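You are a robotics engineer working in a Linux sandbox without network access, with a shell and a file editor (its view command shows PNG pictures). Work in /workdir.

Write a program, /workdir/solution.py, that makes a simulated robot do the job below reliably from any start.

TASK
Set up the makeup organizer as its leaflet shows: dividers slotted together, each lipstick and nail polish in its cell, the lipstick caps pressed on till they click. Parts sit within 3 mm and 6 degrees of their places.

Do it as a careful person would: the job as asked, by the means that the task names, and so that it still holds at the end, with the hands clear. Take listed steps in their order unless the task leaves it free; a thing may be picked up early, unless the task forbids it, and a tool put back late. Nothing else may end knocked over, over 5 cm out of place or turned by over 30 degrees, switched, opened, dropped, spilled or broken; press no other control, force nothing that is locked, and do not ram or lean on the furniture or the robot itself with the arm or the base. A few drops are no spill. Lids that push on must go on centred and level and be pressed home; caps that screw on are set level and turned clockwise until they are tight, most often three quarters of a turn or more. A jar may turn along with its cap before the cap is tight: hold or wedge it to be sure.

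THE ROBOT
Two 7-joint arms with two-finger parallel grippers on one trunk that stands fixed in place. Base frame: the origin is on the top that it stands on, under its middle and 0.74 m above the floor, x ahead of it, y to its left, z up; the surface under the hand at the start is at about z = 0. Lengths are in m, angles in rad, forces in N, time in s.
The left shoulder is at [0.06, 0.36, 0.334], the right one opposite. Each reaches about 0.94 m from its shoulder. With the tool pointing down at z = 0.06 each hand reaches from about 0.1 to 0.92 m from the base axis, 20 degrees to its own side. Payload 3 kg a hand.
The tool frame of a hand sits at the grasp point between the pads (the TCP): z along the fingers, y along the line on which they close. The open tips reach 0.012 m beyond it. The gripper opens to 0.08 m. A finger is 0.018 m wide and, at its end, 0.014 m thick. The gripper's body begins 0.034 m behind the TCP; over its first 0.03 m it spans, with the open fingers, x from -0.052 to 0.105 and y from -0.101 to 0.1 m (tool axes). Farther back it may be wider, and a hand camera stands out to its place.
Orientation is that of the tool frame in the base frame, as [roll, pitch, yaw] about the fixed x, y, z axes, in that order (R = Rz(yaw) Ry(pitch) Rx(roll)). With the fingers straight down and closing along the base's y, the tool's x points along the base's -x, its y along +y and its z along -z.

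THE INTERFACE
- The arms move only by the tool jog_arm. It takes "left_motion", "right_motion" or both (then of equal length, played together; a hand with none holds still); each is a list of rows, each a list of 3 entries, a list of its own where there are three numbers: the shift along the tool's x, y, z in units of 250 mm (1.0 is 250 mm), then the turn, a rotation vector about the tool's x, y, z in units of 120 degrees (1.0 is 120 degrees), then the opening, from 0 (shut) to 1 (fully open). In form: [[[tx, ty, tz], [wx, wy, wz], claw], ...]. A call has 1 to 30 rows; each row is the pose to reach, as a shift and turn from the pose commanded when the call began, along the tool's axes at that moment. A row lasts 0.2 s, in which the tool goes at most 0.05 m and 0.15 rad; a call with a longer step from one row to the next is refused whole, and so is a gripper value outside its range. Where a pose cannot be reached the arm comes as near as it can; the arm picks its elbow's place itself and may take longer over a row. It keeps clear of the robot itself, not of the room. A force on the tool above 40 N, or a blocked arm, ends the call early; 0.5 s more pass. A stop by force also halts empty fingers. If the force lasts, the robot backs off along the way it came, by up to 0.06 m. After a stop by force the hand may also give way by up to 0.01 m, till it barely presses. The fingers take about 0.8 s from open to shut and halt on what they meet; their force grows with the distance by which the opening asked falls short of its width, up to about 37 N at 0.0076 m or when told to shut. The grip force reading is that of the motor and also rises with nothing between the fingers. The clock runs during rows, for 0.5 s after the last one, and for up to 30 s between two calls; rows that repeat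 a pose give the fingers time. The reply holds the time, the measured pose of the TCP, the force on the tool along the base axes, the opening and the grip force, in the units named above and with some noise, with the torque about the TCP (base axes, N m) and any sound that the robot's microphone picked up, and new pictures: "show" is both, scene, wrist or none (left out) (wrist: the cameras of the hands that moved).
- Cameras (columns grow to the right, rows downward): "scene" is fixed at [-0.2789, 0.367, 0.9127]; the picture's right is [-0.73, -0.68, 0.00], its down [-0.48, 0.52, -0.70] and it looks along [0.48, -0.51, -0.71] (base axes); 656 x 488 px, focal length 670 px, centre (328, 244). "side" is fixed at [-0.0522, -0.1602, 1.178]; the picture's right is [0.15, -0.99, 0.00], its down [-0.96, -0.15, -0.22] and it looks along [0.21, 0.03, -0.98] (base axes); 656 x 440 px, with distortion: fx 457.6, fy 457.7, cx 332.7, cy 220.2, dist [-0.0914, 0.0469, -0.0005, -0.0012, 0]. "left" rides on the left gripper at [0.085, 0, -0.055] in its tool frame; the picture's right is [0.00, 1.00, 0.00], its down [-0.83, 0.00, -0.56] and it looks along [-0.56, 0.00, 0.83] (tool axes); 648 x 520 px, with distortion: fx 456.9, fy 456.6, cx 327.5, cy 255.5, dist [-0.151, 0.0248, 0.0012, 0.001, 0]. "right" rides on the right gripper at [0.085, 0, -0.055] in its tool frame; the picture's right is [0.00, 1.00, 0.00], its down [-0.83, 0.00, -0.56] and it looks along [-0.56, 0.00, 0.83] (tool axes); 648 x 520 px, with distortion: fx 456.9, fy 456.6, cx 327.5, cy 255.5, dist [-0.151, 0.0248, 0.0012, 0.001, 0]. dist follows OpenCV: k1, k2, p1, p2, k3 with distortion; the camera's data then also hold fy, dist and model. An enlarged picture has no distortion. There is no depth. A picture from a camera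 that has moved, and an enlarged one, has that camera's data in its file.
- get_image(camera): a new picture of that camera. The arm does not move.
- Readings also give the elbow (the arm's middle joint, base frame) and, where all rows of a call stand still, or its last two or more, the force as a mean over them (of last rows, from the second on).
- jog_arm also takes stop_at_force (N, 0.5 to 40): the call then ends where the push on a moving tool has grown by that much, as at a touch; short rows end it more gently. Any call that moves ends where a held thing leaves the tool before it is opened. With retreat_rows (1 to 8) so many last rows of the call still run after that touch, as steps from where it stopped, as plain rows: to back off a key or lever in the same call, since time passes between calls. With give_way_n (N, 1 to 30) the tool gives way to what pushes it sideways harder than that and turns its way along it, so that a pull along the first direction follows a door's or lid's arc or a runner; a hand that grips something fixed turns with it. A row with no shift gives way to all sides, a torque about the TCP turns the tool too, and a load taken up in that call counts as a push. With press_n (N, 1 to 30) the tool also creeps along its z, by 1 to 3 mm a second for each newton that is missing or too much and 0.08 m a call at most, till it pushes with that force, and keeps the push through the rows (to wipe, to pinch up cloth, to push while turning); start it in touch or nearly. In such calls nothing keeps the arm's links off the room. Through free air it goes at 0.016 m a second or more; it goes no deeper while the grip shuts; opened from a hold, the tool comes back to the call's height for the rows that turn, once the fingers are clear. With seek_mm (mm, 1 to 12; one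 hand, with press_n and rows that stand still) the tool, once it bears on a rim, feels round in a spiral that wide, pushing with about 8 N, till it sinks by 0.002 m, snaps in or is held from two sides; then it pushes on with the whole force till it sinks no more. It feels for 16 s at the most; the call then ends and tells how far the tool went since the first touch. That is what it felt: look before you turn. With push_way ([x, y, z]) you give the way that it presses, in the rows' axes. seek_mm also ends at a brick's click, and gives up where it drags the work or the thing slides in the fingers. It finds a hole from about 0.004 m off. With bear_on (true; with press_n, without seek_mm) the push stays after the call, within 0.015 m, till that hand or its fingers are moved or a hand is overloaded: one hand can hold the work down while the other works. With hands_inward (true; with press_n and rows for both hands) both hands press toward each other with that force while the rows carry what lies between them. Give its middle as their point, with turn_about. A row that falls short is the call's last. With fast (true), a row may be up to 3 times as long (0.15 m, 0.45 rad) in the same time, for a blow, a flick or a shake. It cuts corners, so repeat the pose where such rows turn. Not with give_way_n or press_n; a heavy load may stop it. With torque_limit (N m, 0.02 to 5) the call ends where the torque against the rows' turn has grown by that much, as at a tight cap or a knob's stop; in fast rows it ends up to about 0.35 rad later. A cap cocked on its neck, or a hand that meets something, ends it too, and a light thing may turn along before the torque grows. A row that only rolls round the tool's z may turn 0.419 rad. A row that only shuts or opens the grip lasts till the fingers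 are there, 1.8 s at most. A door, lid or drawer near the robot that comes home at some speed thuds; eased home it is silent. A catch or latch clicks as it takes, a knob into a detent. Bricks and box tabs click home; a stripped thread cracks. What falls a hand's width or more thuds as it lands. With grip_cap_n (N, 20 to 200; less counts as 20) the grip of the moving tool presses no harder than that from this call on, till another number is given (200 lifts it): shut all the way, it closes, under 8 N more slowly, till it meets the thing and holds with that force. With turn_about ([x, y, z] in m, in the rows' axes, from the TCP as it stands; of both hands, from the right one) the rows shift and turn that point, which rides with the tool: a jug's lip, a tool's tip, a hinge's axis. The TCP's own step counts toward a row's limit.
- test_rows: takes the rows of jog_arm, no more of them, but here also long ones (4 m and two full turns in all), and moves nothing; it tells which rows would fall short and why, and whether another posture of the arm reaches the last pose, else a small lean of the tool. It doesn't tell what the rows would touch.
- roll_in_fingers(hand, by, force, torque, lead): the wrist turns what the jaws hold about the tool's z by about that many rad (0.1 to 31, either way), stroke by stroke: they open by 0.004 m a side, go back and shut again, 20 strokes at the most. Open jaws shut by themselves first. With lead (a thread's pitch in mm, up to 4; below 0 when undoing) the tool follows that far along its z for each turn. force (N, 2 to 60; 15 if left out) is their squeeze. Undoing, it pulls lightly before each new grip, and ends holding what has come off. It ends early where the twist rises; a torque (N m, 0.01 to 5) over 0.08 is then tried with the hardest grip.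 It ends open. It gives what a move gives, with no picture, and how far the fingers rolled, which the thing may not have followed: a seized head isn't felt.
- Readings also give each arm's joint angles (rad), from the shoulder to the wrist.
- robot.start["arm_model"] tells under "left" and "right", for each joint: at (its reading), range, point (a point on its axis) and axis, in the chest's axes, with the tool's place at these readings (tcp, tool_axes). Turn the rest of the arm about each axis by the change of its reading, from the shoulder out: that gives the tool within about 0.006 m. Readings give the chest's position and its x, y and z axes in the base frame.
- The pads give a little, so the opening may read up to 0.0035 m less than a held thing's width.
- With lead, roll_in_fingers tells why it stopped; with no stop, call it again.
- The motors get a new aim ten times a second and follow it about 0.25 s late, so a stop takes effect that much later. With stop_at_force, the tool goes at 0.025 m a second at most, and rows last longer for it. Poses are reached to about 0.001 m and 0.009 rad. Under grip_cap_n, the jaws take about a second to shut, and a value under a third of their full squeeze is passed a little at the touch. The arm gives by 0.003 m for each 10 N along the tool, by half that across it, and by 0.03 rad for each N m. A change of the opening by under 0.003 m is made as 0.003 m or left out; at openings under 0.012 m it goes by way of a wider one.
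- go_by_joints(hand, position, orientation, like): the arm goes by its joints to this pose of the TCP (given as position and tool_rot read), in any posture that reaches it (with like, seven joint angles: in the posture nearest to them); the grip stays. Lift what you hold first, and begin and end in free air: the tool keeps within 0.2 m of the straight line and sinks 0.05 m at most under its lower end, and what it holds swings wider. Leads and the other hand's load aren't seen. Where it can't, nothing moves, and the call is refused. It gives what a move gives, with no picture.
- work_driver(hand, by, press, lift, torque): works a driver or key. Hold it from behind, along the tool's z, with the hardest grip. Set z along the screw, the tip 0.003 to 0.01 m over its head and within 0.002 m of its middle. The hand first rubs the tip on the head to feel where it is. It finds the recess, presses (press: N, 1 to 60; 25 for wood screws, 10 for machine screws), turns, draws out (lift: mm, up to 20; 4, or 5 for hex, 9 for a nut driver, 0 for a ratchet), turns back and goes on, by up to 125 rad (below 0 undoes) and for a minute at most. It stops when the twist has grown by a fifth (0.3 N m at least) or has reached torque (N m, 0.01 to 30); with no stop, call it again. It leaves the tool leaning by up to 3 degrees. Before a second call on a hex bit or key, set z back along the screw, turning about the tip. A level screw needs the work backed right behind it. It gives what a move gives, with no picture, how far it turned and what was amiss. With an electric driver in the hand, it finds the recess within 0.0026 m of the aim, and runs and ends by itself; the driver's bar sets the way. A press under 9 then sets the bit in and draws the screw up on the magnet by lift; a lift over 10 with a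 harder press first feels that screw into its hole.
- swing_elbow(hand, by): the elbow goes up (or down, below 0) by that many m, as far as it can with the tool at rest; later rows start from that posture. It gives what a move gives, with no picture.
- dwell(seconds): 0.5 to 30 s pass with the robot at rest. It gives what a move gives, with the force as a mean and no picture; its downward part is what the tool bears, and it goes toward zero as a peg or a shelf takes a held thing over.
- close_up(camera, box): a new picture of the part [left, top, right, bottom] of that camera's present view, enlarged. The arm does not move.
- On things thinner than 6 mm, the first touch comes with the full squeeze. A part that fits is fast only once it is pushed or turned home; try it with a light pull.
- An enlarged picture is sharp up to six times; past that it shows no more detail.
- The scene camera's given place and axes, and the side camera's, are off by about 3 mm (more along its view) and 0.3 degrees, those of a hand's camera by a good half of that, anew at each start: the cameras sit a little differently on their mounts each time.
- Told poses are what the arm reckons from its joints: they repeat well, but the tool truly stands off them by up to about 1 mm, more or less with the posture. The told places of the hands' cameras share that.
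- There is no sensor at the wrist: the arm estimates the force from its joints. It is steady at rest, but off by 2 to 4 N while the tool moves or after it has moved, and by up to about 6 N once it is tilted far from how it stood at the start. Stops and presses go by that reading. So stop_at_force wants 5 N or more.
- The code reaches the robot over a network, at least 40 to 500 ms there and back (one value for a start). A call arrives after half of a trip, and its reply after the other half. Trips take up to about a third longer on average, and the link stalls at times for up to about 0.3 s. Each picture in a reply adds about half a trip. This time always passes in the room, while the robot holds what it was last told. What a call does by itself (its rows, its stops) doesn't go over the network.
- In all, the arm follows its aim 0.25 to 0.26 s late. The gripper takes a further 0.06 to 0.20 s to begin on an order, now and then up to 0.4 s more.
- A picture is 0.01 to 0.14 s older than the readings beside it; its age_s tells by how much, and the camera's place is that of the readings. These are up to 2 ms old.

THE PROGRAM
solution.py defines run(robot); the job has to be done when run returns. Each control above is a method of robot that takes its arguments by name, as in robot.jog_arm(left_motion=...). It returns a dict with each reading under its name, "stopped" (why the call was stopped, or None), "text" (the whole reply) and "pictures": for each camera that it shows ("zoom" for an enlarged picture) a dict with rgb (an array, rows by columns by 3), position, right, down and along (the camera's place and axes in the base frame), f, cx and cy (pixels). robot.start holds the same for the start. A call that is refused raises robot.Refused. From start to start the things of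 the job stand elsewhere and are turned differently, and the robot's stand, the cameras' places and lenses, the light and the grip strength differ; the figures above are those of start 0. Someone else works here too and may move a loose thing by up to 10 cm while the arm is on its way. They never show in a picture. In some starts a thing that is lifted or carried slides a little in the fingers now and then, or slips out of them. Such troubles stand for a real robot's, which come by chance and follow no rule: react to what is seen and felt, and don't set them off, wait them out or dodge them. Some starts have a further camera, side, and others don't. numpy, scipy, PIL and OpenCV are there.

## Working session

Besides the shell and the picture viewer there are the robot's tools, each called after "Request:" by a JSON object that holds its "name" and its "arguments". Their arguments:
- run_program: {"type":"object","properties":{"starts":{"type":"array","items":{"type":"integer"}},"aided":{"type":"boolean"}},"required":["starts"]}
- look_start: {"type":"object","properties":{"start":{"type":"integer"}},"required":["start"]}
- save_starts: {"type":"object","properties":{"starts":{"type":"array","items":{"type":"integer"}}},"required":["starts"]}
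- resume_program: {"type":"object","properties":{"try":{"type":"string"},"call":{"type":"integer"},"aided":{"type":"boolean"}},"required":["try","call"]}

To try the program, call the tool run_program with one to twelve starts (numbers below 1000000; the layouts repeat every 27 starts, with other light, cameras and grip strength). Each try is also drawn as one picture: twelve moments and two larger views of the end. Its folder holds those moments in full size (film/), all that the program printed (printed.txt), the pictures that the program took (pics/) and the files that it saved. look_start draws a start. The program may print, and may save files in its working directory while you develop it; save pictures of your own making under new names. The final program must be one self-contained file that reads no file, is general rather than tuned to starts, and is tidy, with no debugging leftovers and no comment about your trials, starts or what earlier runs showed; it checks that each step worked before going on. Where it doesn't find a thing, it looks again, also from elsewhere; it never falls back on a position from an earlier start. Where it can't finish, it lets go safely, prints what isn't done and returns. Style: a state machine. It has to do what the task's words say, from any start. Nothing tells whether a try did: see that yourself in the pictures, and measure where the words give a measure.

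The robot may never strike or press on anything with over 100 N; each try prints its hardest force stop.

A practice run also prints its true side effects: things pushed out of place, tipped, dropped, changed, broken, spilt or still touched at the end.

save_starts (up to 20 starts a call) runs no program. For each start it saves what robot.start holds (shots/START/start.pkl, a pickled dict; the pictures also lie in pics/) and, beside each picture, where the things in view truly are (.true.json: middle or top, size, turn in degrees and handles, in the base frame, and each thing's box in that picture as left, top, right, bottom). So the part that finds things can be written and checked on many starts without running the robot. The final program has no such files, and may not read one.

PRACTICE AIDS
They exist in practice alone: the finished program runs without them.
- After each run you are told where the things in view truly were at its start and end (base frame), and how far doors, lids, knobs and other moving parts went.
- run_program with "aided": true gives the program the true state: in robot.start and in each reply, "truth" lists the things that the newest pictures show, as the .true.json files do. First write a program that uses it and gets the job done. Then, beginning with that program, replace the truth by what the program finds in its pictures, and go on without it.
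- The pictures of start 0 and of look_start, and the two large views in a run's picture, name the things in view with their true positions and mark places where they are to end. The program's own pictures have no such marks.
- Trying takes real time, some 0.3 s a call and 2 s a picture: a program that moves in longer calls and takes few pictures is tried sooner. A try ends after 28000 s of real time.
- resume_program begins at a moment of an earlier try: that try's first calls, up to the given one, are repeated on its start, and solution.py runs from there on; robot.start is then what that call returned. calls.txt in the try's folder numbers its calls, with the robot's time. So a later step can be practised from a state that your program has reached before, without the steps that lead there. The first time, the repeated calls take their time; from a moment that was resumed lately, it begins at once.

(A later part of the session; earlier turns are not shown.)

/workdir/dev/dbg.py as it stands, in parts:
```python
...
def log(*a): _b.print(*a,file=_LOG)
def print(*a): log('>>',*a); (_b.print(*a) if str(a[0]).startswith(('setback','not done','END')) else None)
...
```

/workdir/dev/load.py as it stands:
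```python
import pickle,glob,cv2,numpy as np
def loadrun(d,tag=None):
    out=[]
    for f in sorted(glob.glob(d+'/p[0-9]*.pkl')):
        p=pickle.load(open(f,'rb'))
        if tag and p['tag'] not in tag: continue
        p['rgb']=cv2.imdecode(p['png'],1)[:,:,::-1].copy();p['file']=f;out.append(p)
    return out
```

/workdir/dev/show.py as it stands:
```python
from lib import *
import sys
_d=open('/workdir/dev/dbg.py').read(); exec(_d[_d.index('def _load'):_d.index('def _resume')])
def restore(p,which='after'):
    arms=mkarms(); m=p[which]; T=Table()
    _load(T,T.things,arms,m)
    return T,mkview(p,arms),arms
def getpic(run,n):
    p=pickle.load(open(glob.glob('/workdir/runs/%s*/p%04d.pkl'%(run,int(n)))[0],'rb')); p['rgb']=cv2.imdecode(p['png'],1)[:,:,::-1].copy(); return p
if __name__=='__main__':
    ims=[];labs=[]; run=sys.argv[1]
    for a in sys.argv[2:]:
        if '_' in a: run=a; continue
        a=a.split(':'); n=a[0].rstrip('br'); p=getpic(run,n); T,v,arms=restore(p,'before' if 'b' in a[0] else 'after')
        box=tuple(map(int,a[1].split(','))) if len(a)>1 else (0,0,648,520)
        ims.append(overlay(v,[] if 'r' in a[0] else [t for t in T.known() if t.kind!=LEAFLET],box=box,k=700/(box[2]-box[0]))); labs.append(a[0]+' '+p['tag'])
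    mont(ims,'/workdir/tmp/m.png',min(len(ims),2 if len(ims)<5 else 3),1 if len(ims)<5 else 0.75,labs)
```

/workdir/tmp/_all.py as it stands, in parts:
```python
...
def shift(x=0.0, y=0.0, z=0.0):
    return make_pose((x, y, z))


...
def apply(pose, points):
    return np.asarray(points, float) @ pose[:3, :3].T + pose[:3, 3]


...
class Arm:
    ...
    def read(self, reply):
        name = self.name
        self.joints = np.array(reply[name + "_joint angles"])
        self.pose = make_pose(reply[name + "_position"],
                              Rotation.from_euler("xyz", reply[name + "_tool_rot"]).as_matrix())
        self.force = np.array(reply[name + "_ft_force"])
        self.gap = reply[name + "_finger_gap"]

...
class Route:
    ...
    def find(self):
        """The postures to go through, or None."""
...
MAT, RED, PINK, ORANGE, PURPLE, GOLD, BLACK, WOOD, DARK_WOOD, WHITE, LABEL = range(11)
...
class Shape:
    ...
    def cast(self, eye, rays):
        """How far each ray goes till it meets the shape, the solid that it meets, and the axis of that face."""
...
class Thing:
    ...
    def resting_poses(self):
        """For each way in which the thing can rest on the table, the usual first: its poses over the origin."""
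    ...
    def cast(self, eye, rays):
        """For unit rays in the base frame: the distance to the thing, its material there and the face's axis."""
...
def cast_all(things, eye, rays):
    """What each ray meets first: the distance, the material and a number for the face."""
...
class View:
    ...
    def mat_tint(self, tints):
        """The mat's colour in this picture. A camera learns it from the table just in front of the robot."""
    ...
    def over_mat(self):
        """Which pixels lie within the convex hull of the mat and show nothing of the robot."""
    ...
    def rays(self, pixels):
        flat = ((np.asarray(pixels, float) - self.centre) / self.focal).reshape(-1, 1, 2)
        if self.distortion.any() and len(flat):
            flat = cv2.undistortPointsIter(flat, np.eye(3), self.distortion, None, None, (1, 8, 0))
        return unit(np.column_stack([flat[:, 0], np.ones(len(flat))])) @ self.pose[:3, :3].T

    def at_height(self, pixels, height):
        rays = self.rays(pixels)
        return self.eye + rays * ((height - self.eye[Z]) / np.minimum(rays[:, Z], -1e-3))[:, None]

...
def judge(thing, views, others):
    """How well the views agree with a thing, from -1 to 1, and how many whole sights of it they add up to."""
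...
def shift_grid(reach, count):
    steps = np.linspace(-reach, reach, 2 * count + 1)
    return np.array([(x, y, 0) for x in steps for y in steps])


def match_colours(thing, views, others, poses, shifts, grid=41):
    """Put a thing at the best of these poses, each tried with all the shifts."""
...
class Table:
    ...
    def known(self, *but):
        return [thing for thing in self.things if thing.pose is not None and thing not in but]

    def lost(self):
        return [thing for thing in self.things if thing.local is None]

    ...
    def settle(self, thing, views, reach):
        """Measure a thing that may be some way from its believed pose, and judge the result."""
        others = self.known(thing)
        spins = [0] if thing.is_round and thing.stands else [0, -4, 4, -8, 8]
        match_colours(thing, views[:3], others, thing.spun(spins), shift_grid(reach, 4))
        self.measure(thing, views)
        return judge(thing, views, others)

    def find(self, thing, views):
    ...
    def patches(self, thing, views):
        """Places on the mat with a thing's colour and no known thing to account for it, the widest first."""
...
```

View /workdir/tmp/m.png

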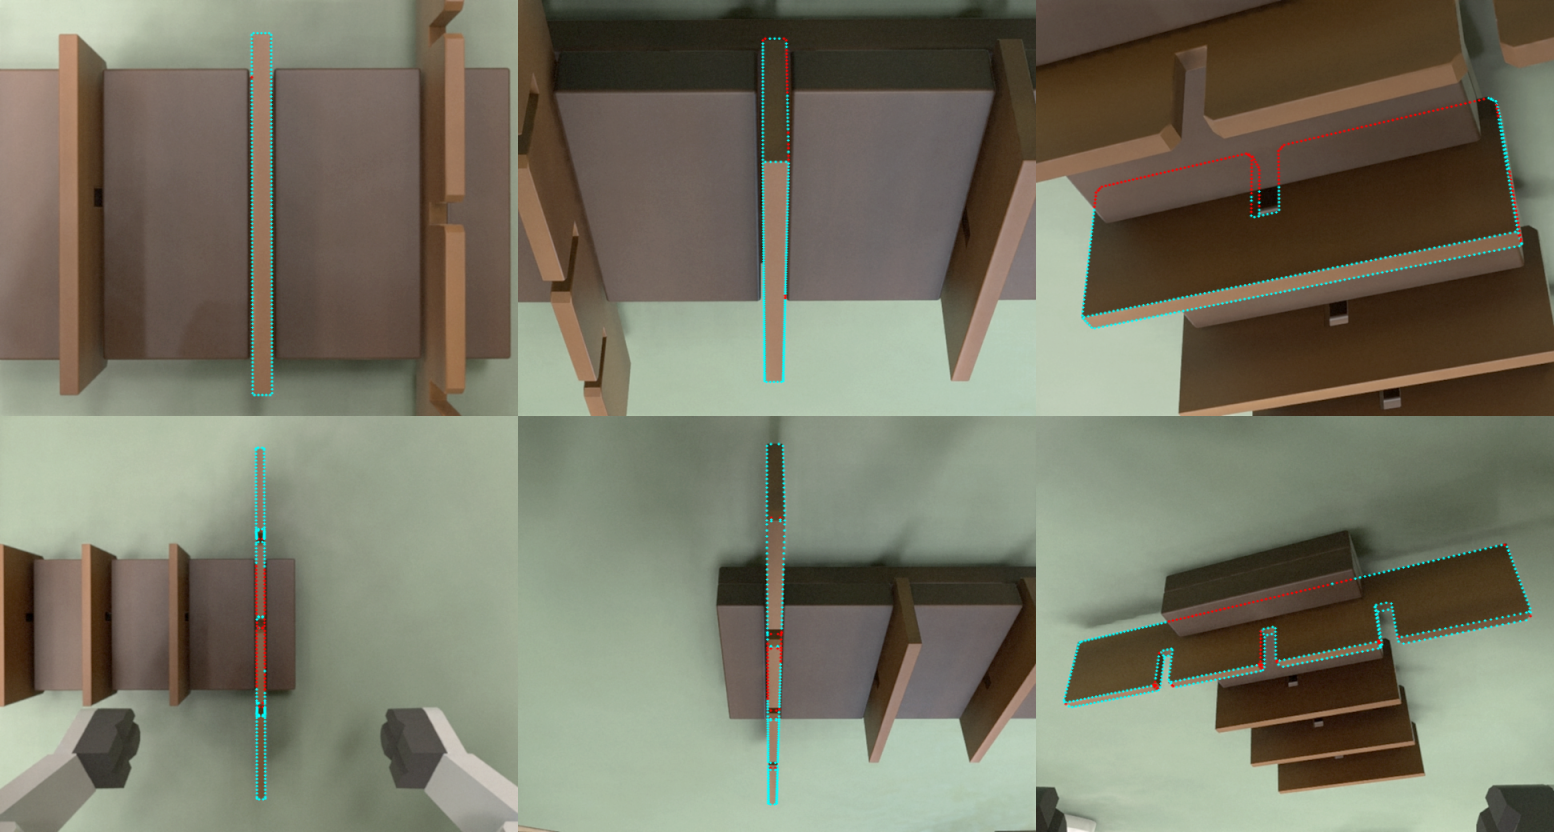

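```bash
cd /workdir/runs; for s in 4 6 10; do echo "=== $s"; n=$(grep -n "slipped out" 015_start$s/log.txt | cut -d: -f1); for k in $n; do sed -n "$((k-16)),$((k+1))p" 015_start$s/log.txt | cut -c1-190; echo ...; done; done
```

```text
=== 4
CHOOSE #507 [955s] 
APPROACH #507 [955s] lipstick cap right tilt 38
    #508 958.1 jog r p[379.9 -119.4 176.3] F[2.4, -0.2, 1.7] gap 41.2/0 
    #512 picture
      fit lipstick cap s=0.79 d[0.0 -0.4 0.3](0.6) vs truth [-0.7 0.7 -0.3] tilt 90/90
    #513 964.0 jog r p[455.6 -485.4 102.8] F[1.5, -0.7, -0.3] gap 41.2/0 
    #514 968.1 jog r p[456.0 -485.5 52.7] F[0.7, -3.3, 0.4] gap 41.2/0 
    #515 picture
      fit lipstick cap s=0.72 d[-0.1 0.1 -0.2](0.1) vs truth [-0.8 0.8 -0.5] tilt 90/90
    #516 969.3 jog r p[455.8 -485.5 52.7] F[0.0, -3.1, 0.3] gap 41.2/0 
TAKE #516 [969s] 
    #517 972.4 jog r p[455.9 -485.4 17.2] F[-0.2, -1.3, 1.0] gap 41.2/0 
    #518 974.1 jog r p[455.9 -485.4 17.3] F[0.1, -1.3, 1.5] gap 23.4/23 
    #519 976.7 jog r p[456.1 -485.9 47.6] F[1.6, -1.9, -0.3] gap 23.4/23 
    #520 978.2 jog r p[455.2 -485.6 102.7] F[-0.2, -1.7, -2.4] gap 0.0/13 stopped in row 4 (right hand): the held thing left the tool; the commanded pose is now the measured one
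      LOST lipstick cap
>> setback: the lipstick cap slipped out of the fingers
RECOVER #520 [978s] 
...
=== 6
    #546 1057.8 jog r p[199.9 -454.6 15.6] F[0.2, -2.6, 4.0] gap 22.9/32 
    #547 1060.5 jog r p[199.7 -455.4 45.8] F[0.0, -0.3, 1.0] gap 22.9/32 
    #548 1062.0 jog r p[200.0 -455.1 100.8] F[1.2, -1.3, 1.7] gap 22.9/32 
CARRY #548 [1062s] 
    #549 picture
      held lipstick cap s=0.95 [-0.2 -0.0 -0.2](0.02 -0.16 0.18) vs truth [-0.2 0.3 0.0] tilt 90/90
  REFUSED go_by_joints it found no way there; nothing moved
    #550 1067.8 jog r p[284.9 -427.2 90.1] F[-0.6, -0.4, 2.1] gap 22.9/31 
    #551 1069.1 jog r p[357.3 -384.3 89.0] F[0.0, -1.1, 2.6] gap 22.9/32 
    #552 1070.3 jog r p[411.2 -329.4 94.6] F[-0.3, -0.9, 1.2] gap 22.9/32 
      go_by_joints missed right [ 0.37   0.117 -0.527  2.732 -1.863 -0.074 -1.16 ] [ 0.237  0.082 -0.115 -0.168 -0.671 -0.083  0.82 ] None
SET_DOWN #556 [1079s] lipstick cap right tilt 12
    #557 picture
      held lipstick cap s=0.94 [0.0 -0.0 -0.5](0.02 -0.21 0.16) vs truth [-0.1 -0.8 -0.3] tilt 90/90
    #558 1083.1 jog r p[200.0 14.6 60.4] F[0.4, -0.7, 1.9] gap 0.0/24 stopped in row 14 (right hand): the held thing left the tool; the commanded pose is now the measured one
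      LOST lipstick cap
>> setback: the lipstick cap slipped out of the fingers
RECOVER #558 [1083s] 
...
=== 10
      fit lipstick cap s=0.89 d[-0.5 0.9 -0.0](0.2) vs truth [-39.8 -286.4 -0.3] tilt 90/90
    #366 676.3 jog r p[392.5 -397.7 102.5] F[0.2, 0.0, -1.3] gap 42.2/0 
    #367 680.3 jog r p[392.6 -397.7 52.7] F[-0.8, 0.0, 0.0] gap 42.2/0 
    #368 picture
      fit lipstick cap s=0.90 d[0.2 -0.1 -0.3](-0.0) vs truth [-39.5 -286.5 -0.5] tilt 90/90
    #369 681.4 jog r p[392.5 -397.7 52.8] F[-0.7, 0.1, 0.0] gap 42.2/0 
TAKE #369 [681s] 
    #370 684.4 jog r p[392.8 -398.4 17.2] F[-0.2, -0.3, -0.1] gap 42.2/0 
    #371 686.0 jog r p[392.8 -398.4 17.3] F[-0.1, -0.3, 0.1] gap 23.3/28 
    #372 688.7 jog r p[392.4 -397.9 46.9] F[-1.0, 0.6, -1.6] gap 23.3/28 
    #373 690.1 jog r p[392.2 -398.0 102.1] F[-0.3, 0.4, -2.8] gap 23.3/28 
CARRY #373 [690s] 
    #374 picture
      held lipstick cap s=0.95 [-0.2 0.1 -0.3](0.00 -0.49 -0.02) vs truth [-39.6 -286.3 84.3] tilt 90/90
    #377 696.6 go_ r p[434.1 -169.2 221.4] F[-0.6, -0.2, -1.1] gap 0.0/14 heard: thud, thud | stopped (right hand): the held thing left the tool; the commanded pose is now the measured one
      LOST lipstick cap
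>> setback: the lipstick cap slipped out of the fingers
RECOVER #377 [697s] 
...
```

```bash
cd /workdir/dev; cat t25.py; cat lib.py; cat build.sh
```

```text
from t20 import *
from show import _load
# true in-hand drift
for d in sorted(sum([glob.glob('/workdir/runs/%s*'%r) for r in sys.argv[1:]],[])):
    run=os.path.basename(d); ref=None; out=[]; cnt=0; last=None
    for n in allpics(run):
        p=pickle.load(open('%s/p%04d.pkl'%(d,n),'rb'))
        if p['tag']=='approach': ref=None
        if p['tag'] not in('carry','insert','set_down') or not p['truth']: continue
        arms=mkarms(); T=Table(); _load(T,T.things,arms,p['before'])
        for a in arms.values(): a.read(p['state'])
        a=arms[p['camera']]; th=a.load
        if th is None: continue
        if ref is None: ref=th.hold; contact=0; cnt+=1; k=0; last=np.zeros(3)
        k+=1
        pose=a.pose@ref; mid=apply(pose,th.shape.middle if th.kind!=CAPPED else (0,0,0.0325))
        c=[t for t in p['truth'] if t['name']==th.name.replace('capped ','')]
        if not c: continue
        t=min(c,key=lambda t:norm(mid-t['centre']))
        e=(np.array(t['centre'])-mid)*1e3
        if norm(e)>30: continue
        e=e@a.pose[:3,:3]; dt=t['tilt']-math.acos(min(1,pose[2,2]))/DEG
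        now=np.r_[e[0],e[2],dt]
        if (abs(now-last)>(2.2,2.2,2.2)).any(): out.append('#%d %s %s k%d (%.1f %.1f %.0f°)'%(n,p['tag'][:3],th.name[-9:],k,*(now-last)))
        last=now
    print(run,cnt,'picks:','; '.join(out))
import glob,os,pickle,time
_src=''.join(open(f).read() for f in sorted(glob.glob(os.path.dirname(os.path.abspath(__file__))+'/src/*.py')))
open('/workdir/tmp/_all.py','w').write(_src)
exec(compile(_src,'/workdir/tmp/_all.py','exec'))
from load import loadrun; from mont import mont
np.set_printoptions(precision=3, suppress=True, linewidth=200)
ALLT=pickle.load(open('/workdir/dev/allt.pkl','rb'))
START=pickle.load(open('/workdir/shots/0/start.pkl','rb'))
def mkarms(): return {n:Arm(n,START) for n in('left','right')}
def mkview(p,arms):
    for a in arms.values(): a.read(p['state'])
    a=arms[p['camera']]; o=[b for b in arms.values() if b is not a][0]
    v=View(p,a,np.concatenate([TRUNK,a.balls()[BALL_LINK<=1],o.balls()])); v.rgb=p['rgb']; v.size=np.array(v.rgb.shape[1::-1]); return v
def truth_things(T):
    out=[]
    inv={v:k for k,v in COLOURS.items()}
    for t in T:
        n=t['name'];c=np.array(t['centre']);col=inv.get(n.split()[0])
        kind={'makeup organizer':TRAY}.get(n,n if not col else n.split(' ',1)[1])
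        try: th=Thing(kind,col)
        except Exception: continue
        if kind not in (TRAY,LONG,SHORT,CAP,LIPSTICK,POLISH): continue
        R=turn(Z,t['yaw']*DEG)
        if kind==CAP and t['tilt']>45: R=R@turn(Y,t['tilt']*DEG)
        th.pose=shift(*c)@R@shift(*-th.shape.middle); out.append(th)
    return out
def overlay(view,things,sel=None,box=None,k=3,margin=12):
    im=view.rgb[:,:,::-1].astype(np.uint8)
    os_=[Outline(t,view,[o for o in things if o is not t],2) for t in (sel or things)]
    if box is None:
        px=np.concatenate([o.pixels for o in os_]+[np.zeros((0,2))])
        if not len(px): return im
        lo=np.maximum(px.min(0)-margin,0).astype(int);hi=np.minimum(px.max(0)+margin,view.size).astype(int)
    else: lo,hi=np.array(box[:2]),np.array(box[2:])
    if k>20: k=k/(hi-lo).max()
    im=im[lo[1]:hi[1],lo[0]:hi[0]]; im=np.clip(im*(200/max(np.percentile(im,98),60)),0,255).astype(np.uint8)
    im=cv2.resize(im,None,fx=k,fy=k,interpolation=cv2.INTER_CUBIC)
    for o in os_:
        s=o.support(np.zeros(len(o.points)))
        for p,v in zip(o.pixels,s):
            q=((p-lo+0.5)*k-0.5)*16
            cv2.circle(im,(int(q[0]),int(q[1])),16,(255,255,0) if v>0.5 else (0,0,255),-1,cv2.LINE_AA,4)
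    return im
#!/bin/bash
# build.sh files...
cd /workdir/dev; cat "$@" > ../solution.py; python3 -m py_compile ../solution.py
```

```bash
cd /workdir/dev; python3 t25.py 015 014 2>&1 | cut -c1-900; cd ../runs; for s in 4 6 10; do grep -c "^TAKE" 015_start$s/log.txt; grep "^APPROACH\|slipped" 015_start$s/log.txt | awk '{printf "%s ", ($1==">>")?"DROP":$4"_"$5}'; echo; done
```

```text
014_start4 12 picks: 
014_start5 2 picks: 
014_start6 2 picks: #127 car g divider k10 (-0.2 -0.0 -3°)
014_start7 11 picks: #287 ins  lipstick k3 (-0.1 -0.4 -4°)
014_start8 14 picks: #478 set stick cap k2 (0.2 -0.7 -3°)
014_start9 11 picks: #360 ins stick cap k2 (0.5 0.5 180°); #394 set stick cap k11 (1.3 -0.8 -178°); #423 ins stick cap k2 (0.2 0.5 179°)
015_start10 10 picks: #210 car  lipstick k1 (-0.1 -2.6 -0°)
015_start11 24 picks: #287 car  lipstick k1 (-1.8 -2.3 -0°); #444 ins stick cap k2 (-2.8 -0.2 1°); #699 car il polish k1 (-0.5 -3.0 -0°); #739 car il polish k1 (-0.5 -2.7 -0°); #871 car il polish k1 (-2.9 -0.9 -0°)
015_start4 21 picks: #94 car g divider k1 (-1.6 3.8 6°); #106 ins g divider k4 (-1.1 -2.7 -6°); #125 ins t divider k2 (-0.8 2.9 4°); #128 ins t divider k3 (-0.3 0.2 -8°); #633 set stick cap k2 (0.5 -1.3 5°); #752 ins il polish k2 (-0.9 3.1 0°); #818 car il polish k1 (0.8 -2.2 -0°); #894 car il polish k1 (-2.3 0.1 -0°)
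015_start5 10 picks: #196 car  lipstick k1 (0.6 -2.3 -0°)
015_start6 14 picks: #181 ins t divider k2 (0.6 2.0 4°); #184 ins t divider k3 (-0.4 0.4 -7°); #442 ins stick cap k2 (1.5 1.4 4°); #445 ins stick cap k3 (0.2 0.3 -5°)
015_start7 12 picks: #232 car t divider k1 (-1.3 2.7 -0°)
015_start8 15 picks: 
015_start9 4 picks: 
22
long_divider short_divider short_divider short_divider red_lipstick pink_lipstick orange_lipstick purple_lipstick lipstick_cap red_capped lipstick_cap lipstick_cap DROP lipstick_cap lipstick_cap lipstick_cap lipstick_cap lipstick_cap red_nail pink_nail orange_nail purple_nail purple_nail pink_nail 
14
long_divider short_divider short_divider short_divider red_lipstick pink_lipstick orange_lipstick purple_lipstick lipstick_cap lipstick_cap lipstick_cap lipstick_cap lipstick_cap lipstick_cap DROP 
10
long_divider short_divider short_divider short_divider red_lipstick red_lipstick pink_lipstick orange_lipstick purple_lipstick lipstick_cap DROP 
```

```bash
cd /workdir/runs; grep -n -B9 -A14 "#210 picture" 015_start10/log.txt | cut -c1-170; echo; grep -n -B7 -A8 "#739 picture" 015_start11/log.txt | cut -c1-170
```

```text
211-    #204 picture
212-      fit red lipstick s=0.79 d[-1.7 -0.3 -0.7](-0.0) vs truth [-1.5 -0.5 -2.2] tilt 0/0
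213-    #205 378.3 jog l p[218.1 -332.8 96.6] F[0.6, 0.1, -1.4] gap 35.2/0 
214-TAKE #205 [378s] 
215-    #206 381.9 jog l p[217.9 -333.2 52.0] F[1.5, 1.2, -1.6] gap 35.2/0 
216-    #207 383.6 jog l p[217.9 -333.2 51.7] F[1.0, 1.2, -1.2] gap 17.0/28 
217-    #208 386.2 jog l p[217.9 -333.1 81.5] F[1.1, 0.0, -1.3] gap 17.0/28 
218-    #209 388.4 jog l p[216.9 -334.1 136.8] F[0.5, 0.6, -1.6] gap 17.0/29 
219-CARRY #209 [388s] 
220:    #210 picture
221-      held red lipstick s=0.83 [-1.1 0.1 -0.5](-0.06 -0.12 0.08) vs truth [-2.0 -0.5 -1.0] tilt 0/0
222-INSERT #214 [397s] red lipstick left tilt 38
223-    #215 picture
224-      held red lipstick s=0.87 [-1.1 0.1 -0.4](-0.09 0.11 0.12) vs truth [-1.5 1.9 -0.2] tilt 0/0
225-      fit tray s=0.56 d[0.7 -0.2 0.5](0.1) vs truth [1.3 -0.6 -0.4] tilt 0/0
226-    #216 397.9 jog l p[317.5 59.1 147.6] F[-0.5, 0.0, -0.7] gap 17.0/28 
227-    #217 402.1 jog l p[317.3 59.2 95.6] F[0.2, 1.1, -0.5] gap 17.0/28 
228-    #218 picture
229-      held red lipstick s=0.87 [-1.1 0.1 -0.6](-0.04 -0.12 0.06) vs truth [-1.4 1.8 -0.2] tilt 0/0
230-      fit tray s=0.67 d[-0.2 0.2 -0.1](-0.0) vs truth [1.1 -0.4 -0.5] tilt 0/0
231-    #219 403.9 jog l p[317.3 59.0 94.0] F[0.0, 0.9, 0.2] gap 17.0/28 
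232-    #220 408.1 jog l p[316.6 59.6 76.7] F[-0.6, 1.0, 0.7] gap 17.0/28 
233-    #221 412.5 jog l p[317.5 58.9 62.0] F[1.4, 1.1, 0.5] gap 17.0/28 stopped in row 18 (left hand): the force on the tool changed by as much as was asked; the command
234-    #222 picture

991-    #734 1418.9 jog l p[176.1 -245.3 98.3] F[-0.3, 0.3, -0.5] gap 35.0/0 
992-TAKE #734 [1419s] 
993-    #735 1421.9 jog l p[176.1 -245.8 62.7] F[0.7, 0.8, -0.7] gap 35.0/0 
994-    #736 1423.5 jog l p[176.0 -245.7 62.7] F[0.8, 0.4, -0.6] gap 17.0/42 
995-    #737 1426.3 jog l p[175.9 -245.8 93.0] F[1.2, -0.5, -1.5] gap 17.0/41 
996-    #738 1427.7 jog l p[176.0 -245.1 148.3] F[0.5, -1.9, -1.4] gap 17.0/42 
997-CARRY #738 [1428s] 
998:    #739 picture
999-      held pink nail polish s=0.42 [-0.8 0.7 0.4](0.11 -1.14 -0.32) vs truth [-1.7 -1.3 -2.7] tilt 1/0
1000-INSERT #742 [1435s] pink nail polish left tilt 25
1001-    #743 picture
1002-      held pink nail polish s=0.59 [-0.1 0.1 -0.3](0.08 2.52 0.53) vs truth [2.0 0.2 -1.5] tilt 2/0
1003-      fit tray s=0.73 d[0.1 -0.0 -1.2](0.2) vs truth [-0.5 -0.3 -2.4] tilt 0/0
1004-    #744 1440.0 jog l p[261.5 -50.7 159.8] F[0.3, -0.5, -1.0] gap 17.0/42 
1005-    #745 1444.2 jog l p[262.0 -50.2 107.0] F[-0.7, -0.8, -0.5] gap 17.0/42 
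1006-    #746 picture
```

```bash
cd /workdir/runs; ls 015_start10 | grep -v "^[ps][0-9]*.pkl" ; ls 015_start10/film | head -20; tail -5 015_start10/printed.txt; sed -n '/slipped/,$p' 015_start10/log.txt | cut -c1-150 | head -30
```

```text
calls.txt
film
film.png
log.txt
pics
printed.txt
solution.py
00_0s.png
01_46s.png
02_81s.png
03_121s.png
04_177s.png
05_252s.png
06_347s.png
07_480s.png
08_663s.png
09_777s.png
10_909s.png
11_1018s.png
setback: not found: lipstick cap
setback: not found: lipstick cap
setback: not found: lipstick cap
END stopped by dev hook
END t=1018 real=909 setbacks=8
>> setback: the lipstick cap slipped out of the fingers
RECOVER #377 [697s] 
CHOOSE #377 [697s] 
SEARCH #377 [697s] 
    #379 picture
    #384 picture
    #387 picture
    #395 picture
    #398 picture
    #401 picture
    #404 picture
>> setback: not found: lipstick cap
RECOVER #404 [739s] 
CHOOSE #404 [739s] 
SEARCH #404 [739s] 
    #409 picture
    #414 picture
    #417 picture
    #425 picture
    #428 picture
    #431 picture
    #434 picture
>> setback: not found: lipstick cap
RECOVER #434 [786s] 
CHOOSE #434 [786s] 
SEARCH #434 [786s] 
    #439 picture
    #444 picture
    #447 picture
    #455 picture
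```

```bash
cd /workdir/dev; python3 show.py 015_start10 379 384 387 395 398 401 404 && python3 -c "
from t20 import *
for n in (379,384,387,395,398,401,404):
    p=getpic('015_start10',n); print(n,[(np.array(t['centre'])*1e3).round().tolist()+[t['tilt']] for t in p['truth'] if t['name']=='lipstick cap'])
"
```

```text
379 [[230.0, -34.0, 12.0, 90], [428.0, -102.0, 12.0, 90], [161.0, -147.0, 12.0, 90]]
384 [[230.0, -34.0, 12.0, 90], [428.0, -102.0, 12.0, 90], [161.0, -147.0, 12.0, 90]]
387 [[230.0, -34.0, 12.0, 90], [428.0, -102.0, 12.0, 90], [161.0, -147.0, 12.0, 90]]
395 [[230.0, -34.0, 12.0, 90], [428.0, -102.0, 12.0, 90], [161.0, -147.0, 12.0, 90]]
398 [[230.0, -34.0, 12.0, 90], [428.0, -102.0, 12.0, 90], [161.0, -147.0, 12.0, 90]]
401 [[230.0, -34.0, 12.0, 90], [428.0, -102.0, 12.0, 90], [161.0, -147.0, 12.0, 90]]
404 [[230.0, -34.0, 12.0, 90], [428.0, -102.0, 12.0, 90], [161.0, -147.0, 12.0, 90]]
```

View /workdir/tmp/m.png

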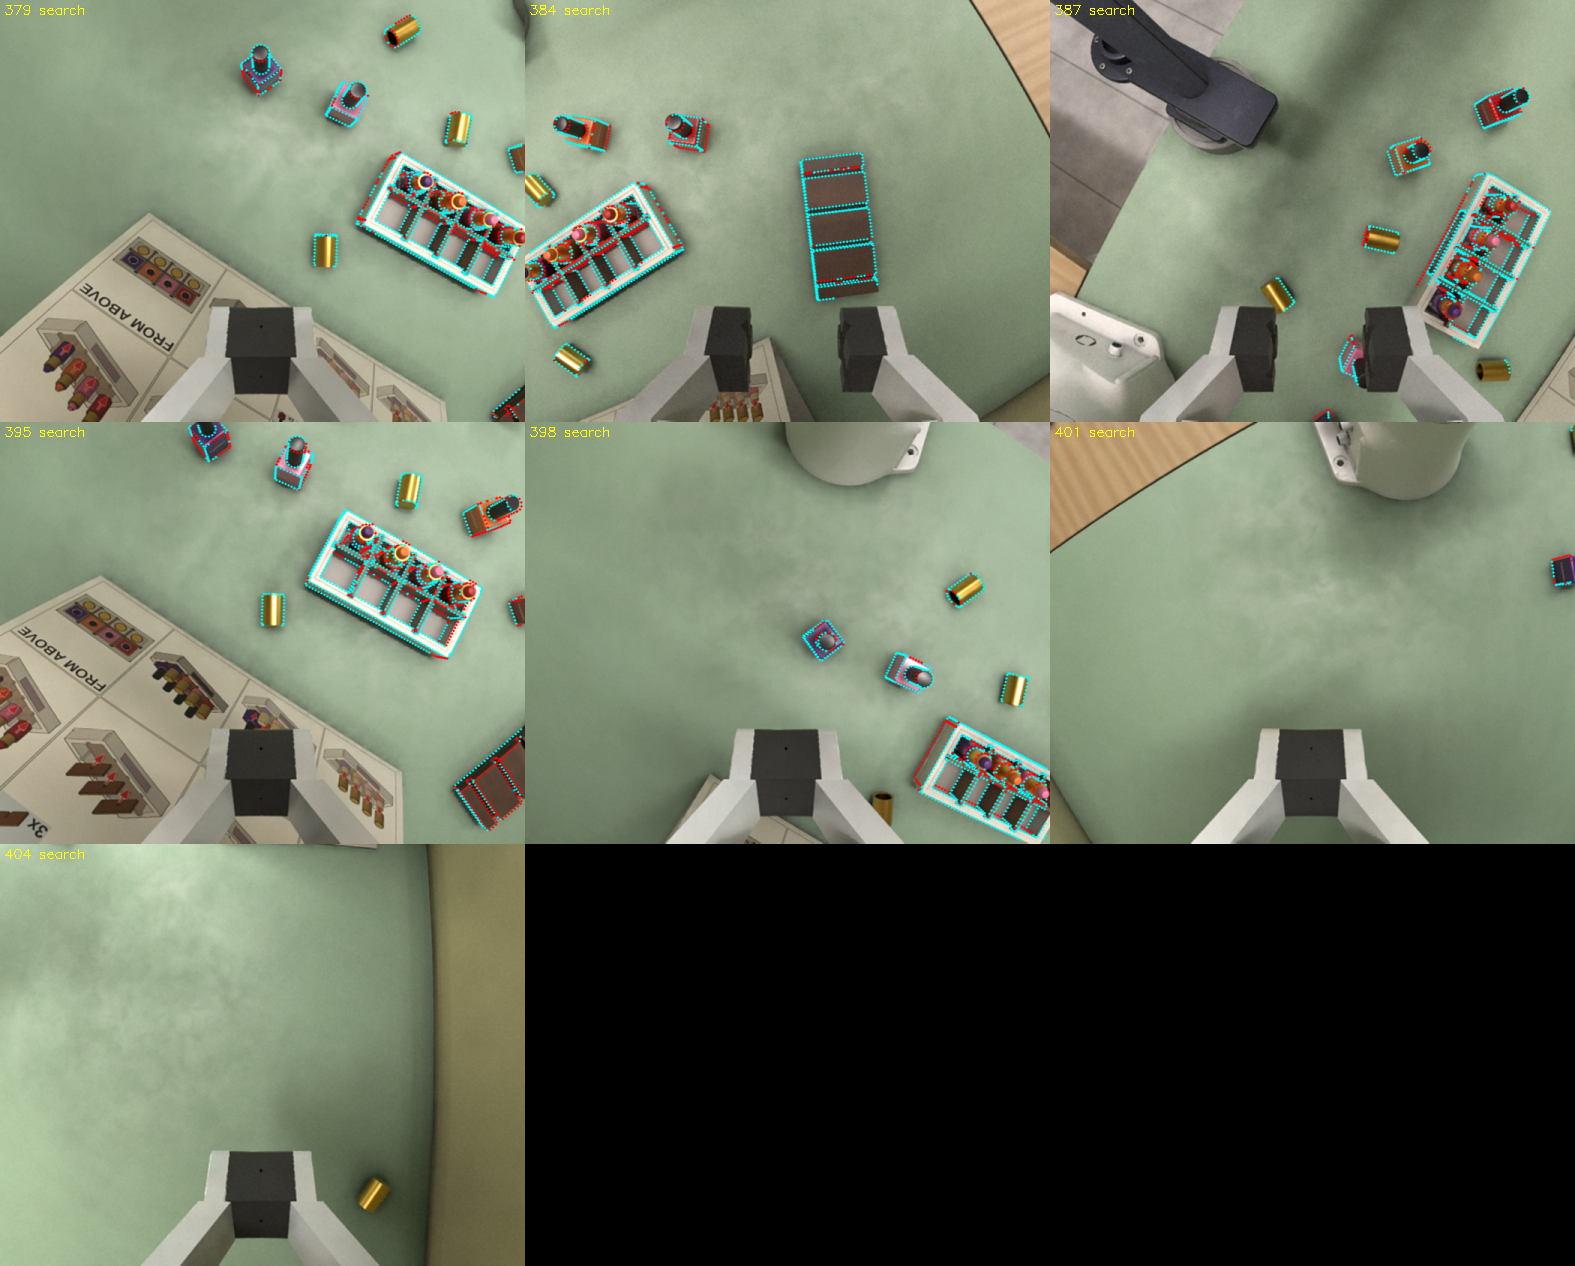

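```bash
cd /workdir/dev; cat > /tmp/a.py <<'E'
from t20 import *
p=getpic('015_start10',404); T,v,arms=restore(p,'before')
cap=T.lost()[0]
print(v.at_height(np.array([[462,434]]),0.012), v.at_height(np.array([[530,434],[537,200],[522,20]]),0))
P=T.patches(cap,[v]); print([x[0] for x in P])
print(T.find(cap,[v]))
for poses in cap.resting_poses():
    place=v.at_height(np.array([[462,434]]),0.012)[0]
    match_colours(cap,[v],T.known(cap),[shift(*place[:2])@q for q in poses],shift_grid(0.55*cap.shape.radius,6),25)
    print(T.settle(cap,[v],0.12*cap.shape.radius),cap.middle)
print(T.leaflet.pose, apply(T.leaflet.pose,[(0,-.211,0),(0,.211,0),(0,.211,.297)]))
cv2.imwrite('/workdir/tmp/m.png',np.hstack([v.shares[GOLD],v.over_mat.astype(np.uint8)*255]))
E
PYTHONPATH=. python3 /tmp/a.py
```

```text
Traceback (most recent call last):
  File "/tmp/a.py", line 1, in <module>
    from t20 import *
  File "/workdir/dev/t20.py", line 1, in <module>
    from show import *
  File "/workdir/dev/show.py", line 1, in <module>
    from lib import *
  File "/workdir/dev/lib.py", line 4, in <module>
    exec(compile(_src,'/workdir/tmp/_all.py','exec'))
    ~~~~^^^^^^^^^^^^^^^^^^^^^^^^^^^^^^^^^^^^^^^^^^^^^
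  File "/workdir/tmp/_all.py", line 10, in <module>
    import cv2
ModuleNotFoundError: No module named 'cv2'
```

View /workdir/tmp/m.png

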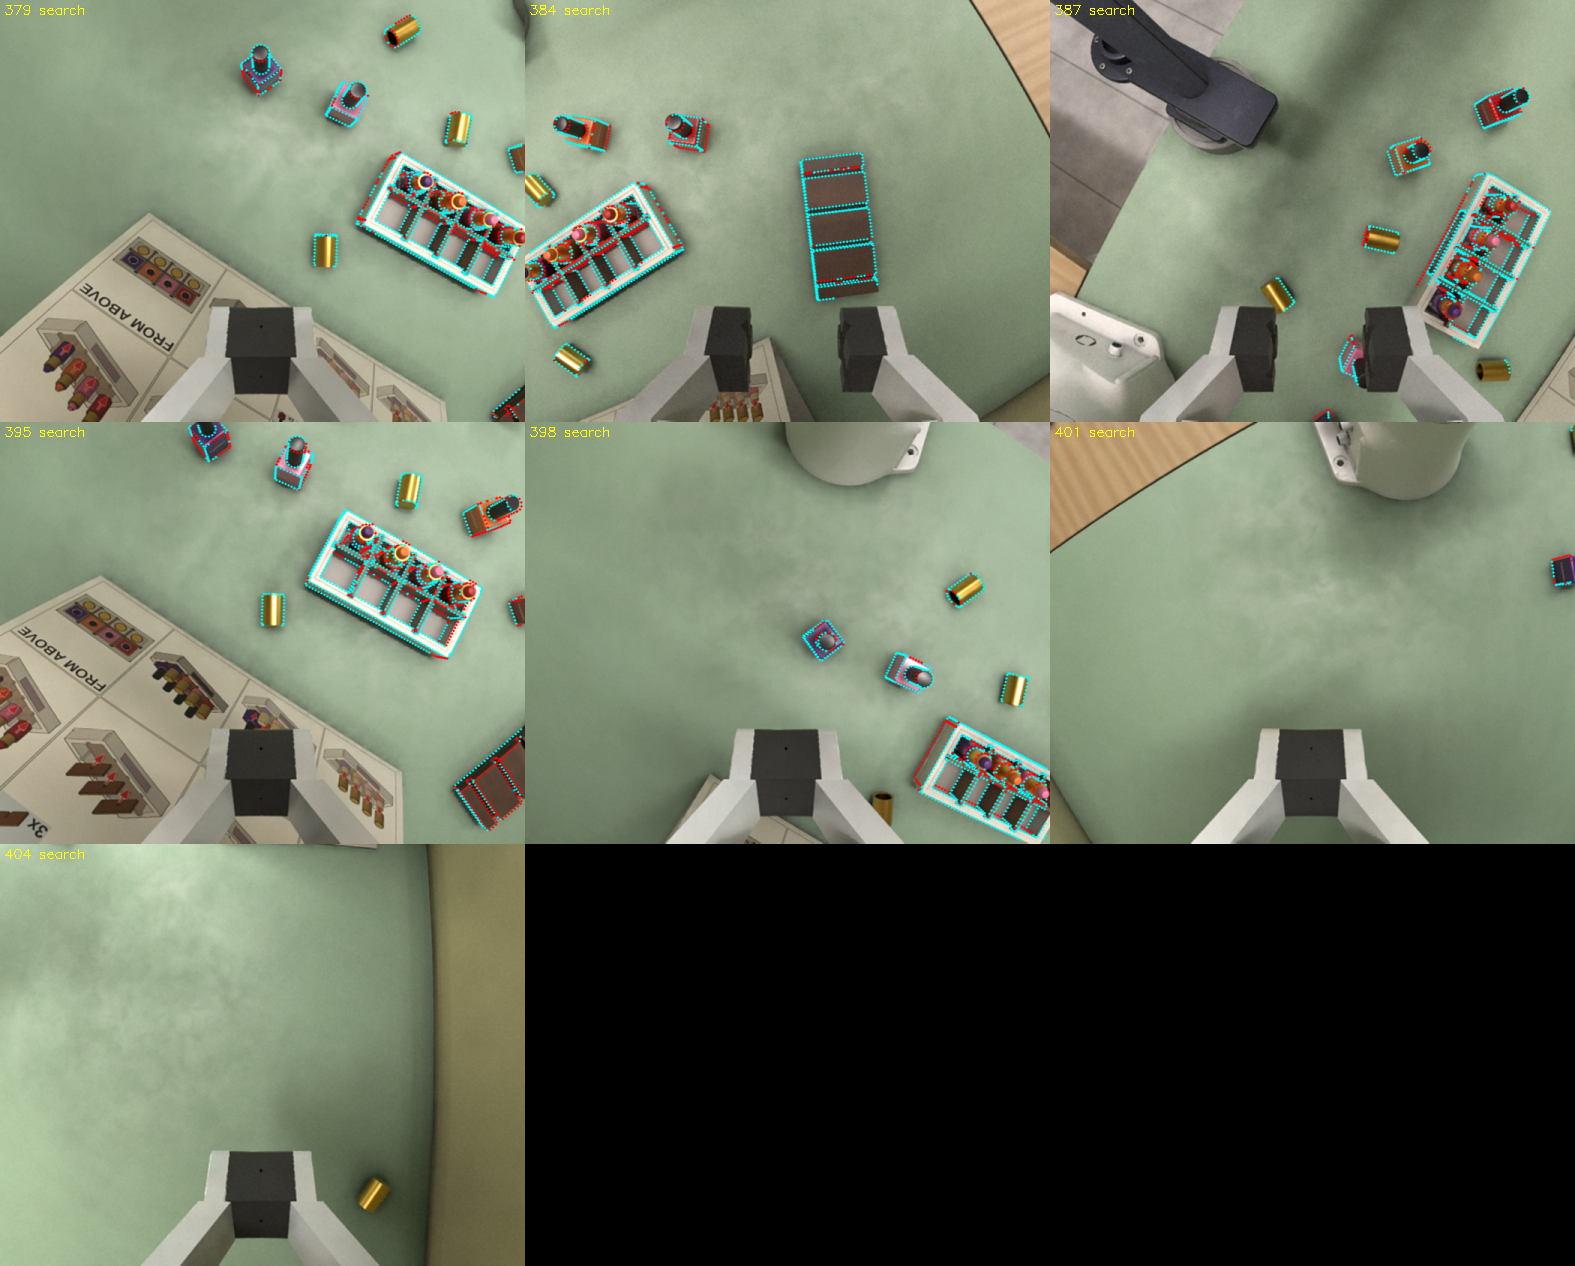

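```bash
cd /workdir/dev; printf '#!/bin/bash\ncd /workdir/dev; PYTHONPATH=.:$PYTHONPATH python3 "$@"\n' > py; chmod +x py; ./py /tmp/a.py
```

```text
[[ 0.675 -0.716  0.012]] [[ 0.747 -0.724  0.   ]
 [ 0.75  -0.497  0.   ]
 [ 0.743 -0.317  0.   ]]
[]
False
(np.float64(0.4856797534220763), np.float64(0.6555232558139535)) [ 0.678 -0.71   0.012]
(np.float64(0.6920128061093999), np.float64(0.5121951219512195)) [ 0.678 -0.71   0.017]
[[ 0.864  0.059  0.5    0.505]
 [-0.051  0.998 -0.03  -0.087]
 [-0.501  0.     0.866  0.001]
 [ 0.     0.     0.     1.   ]] [[ 0.492 -0.298  0.001]
 [ 0.517  0.123  0.001]
 [ 0.666  0.115  0.258]]
```

View /workdir/tmp/m.png

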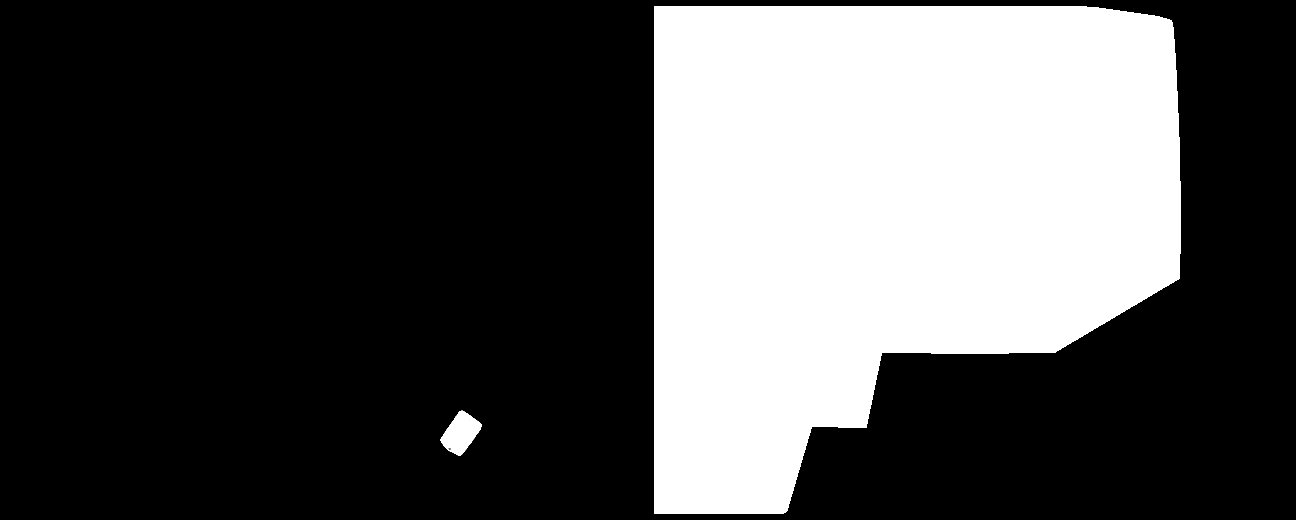

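```bash
cd /workdir/runs; sed -n '370,380p' 015_start10/calls.txt | cut -c1-330; cat > /tmp/a.py <<'E'
import re,glob,numpy as np,ast
from t20 import *
rows=[];car=[]
for d in sorted(glob.glob('/workdir/runs/015*')):
    L=open(d+'/calls.txt').read().split('\n')
    print(L[:3]) if not rows else 0
    break
E
../dev/py /tmp/a.py | cut -c1-600
```

```text
370 684.4 s jog_arm
371 686.0 s jog_arm
372 688.7 s jog_arm
373 690.1 s jog_arm
374 690.2 s get_image
375 692.2 s go_by_joints
376 694.6 s go_by_joints
377 696.6 s go_by_joints
378 699.3 s go_by_joints
379 699.4 s get_image
380 701.9 s go_by_joints
['1 1.2 s jog_arm', '2 2.2 s jog_arm', '3 4.6 s go_by_joints']
```

```bash
cd /workdir/dev; cat > /tmp/a.py <<'E'
from t20 import *
p=getpic('015_start10',404); T,v,arms=restore(p,'before')
print(v.free[434,380:648:20]); print(v.shares[MAT][434,380:648:20]); print(v.shares[MAT][330,380:648:20])
logs=np.log(cv2.GaussianBlur(p['rgb'].astype(np.float32),(0,0),2)+8); t=np.dstack([logs[...,0]-logs[...,1],logs[...,2]-logs[...,1],logs.mean(2)]); t=t-v.mat_tint(t)
print(t[490,420:648:20].T); print(t[100,20:648:60].T)
cap=T.lost()[0]
print(T.leaflet.cast(v.eye,v.rays([[462,434]])))
cap.pose=shift(.678,-.71)@cap.resting_poses()[0][0]
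print(judge(cap,[v],T.known(cap)), cast_all(T.known(cap),v.eye,v.rays([[462,434]])))
E
./py /tmp/a.py | cut -c1-600
```

```text
[ 0.  0.  0.  0.  0. 20. 20. 20. 20. 20. 20. 20. 20. 20.]
[  0 176  42  69   0   0   0   0   0   0   0   0   0   0]
[255 186 182 204 206 243  49   0   0   0   0   0   0   0]
[[ 0.105  0.086 -0.012 -0.019 -0.006  0.006  0.154  0.133  0.138  0.132  0.139  0.154]
 [ 0.105  0.078 -0.067 -0.084 -0.096 -0.11  -0.162 -0.165 -0.163 -0.172 -0.181 -0.185]
 [ 0.015 -0.147 -0.654 -0.696 -0.837 -1.124 -0.679 -0.592 -0.569 -0.556 -0.549 -0.52 ]]
[[ 0.001  0.008  0.008  0.015  0.021  0.013 -0.003 -0.009 -0.009  0.144  0.145]
 [-0.001  0.003  0.017  0.024  0.028  0.017 -0.003 -0.016 -0.028 -0.155 -0.16 ]
 [-0.027 -0.026  0.07   0.115  0.126  0.023 -0.098 -0.176 -0.293 -0.275 -0.316]]
(array([inf]), array([0]), array([0]))
(np.float64(0.47247554801744723), np.float64(0.6297935103244838)) (array([0.474]), array([0]), array([-1]))
```

```bash
cd /workdir/dev; python3 t28.py pol lip
```

```text
pol [15.8  34.75  1.1   8.6  71.2   0.6 ] 0.67 [np.float64(-0.21), np.float64(-1.8), np.float64(-0.06)]
lip [11.95 35.7   9.   55.95  1.05  6.1   5.  ] 0.79 [np.float64(0.83), np.float64(0.52), np.float64(0.05)]
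```

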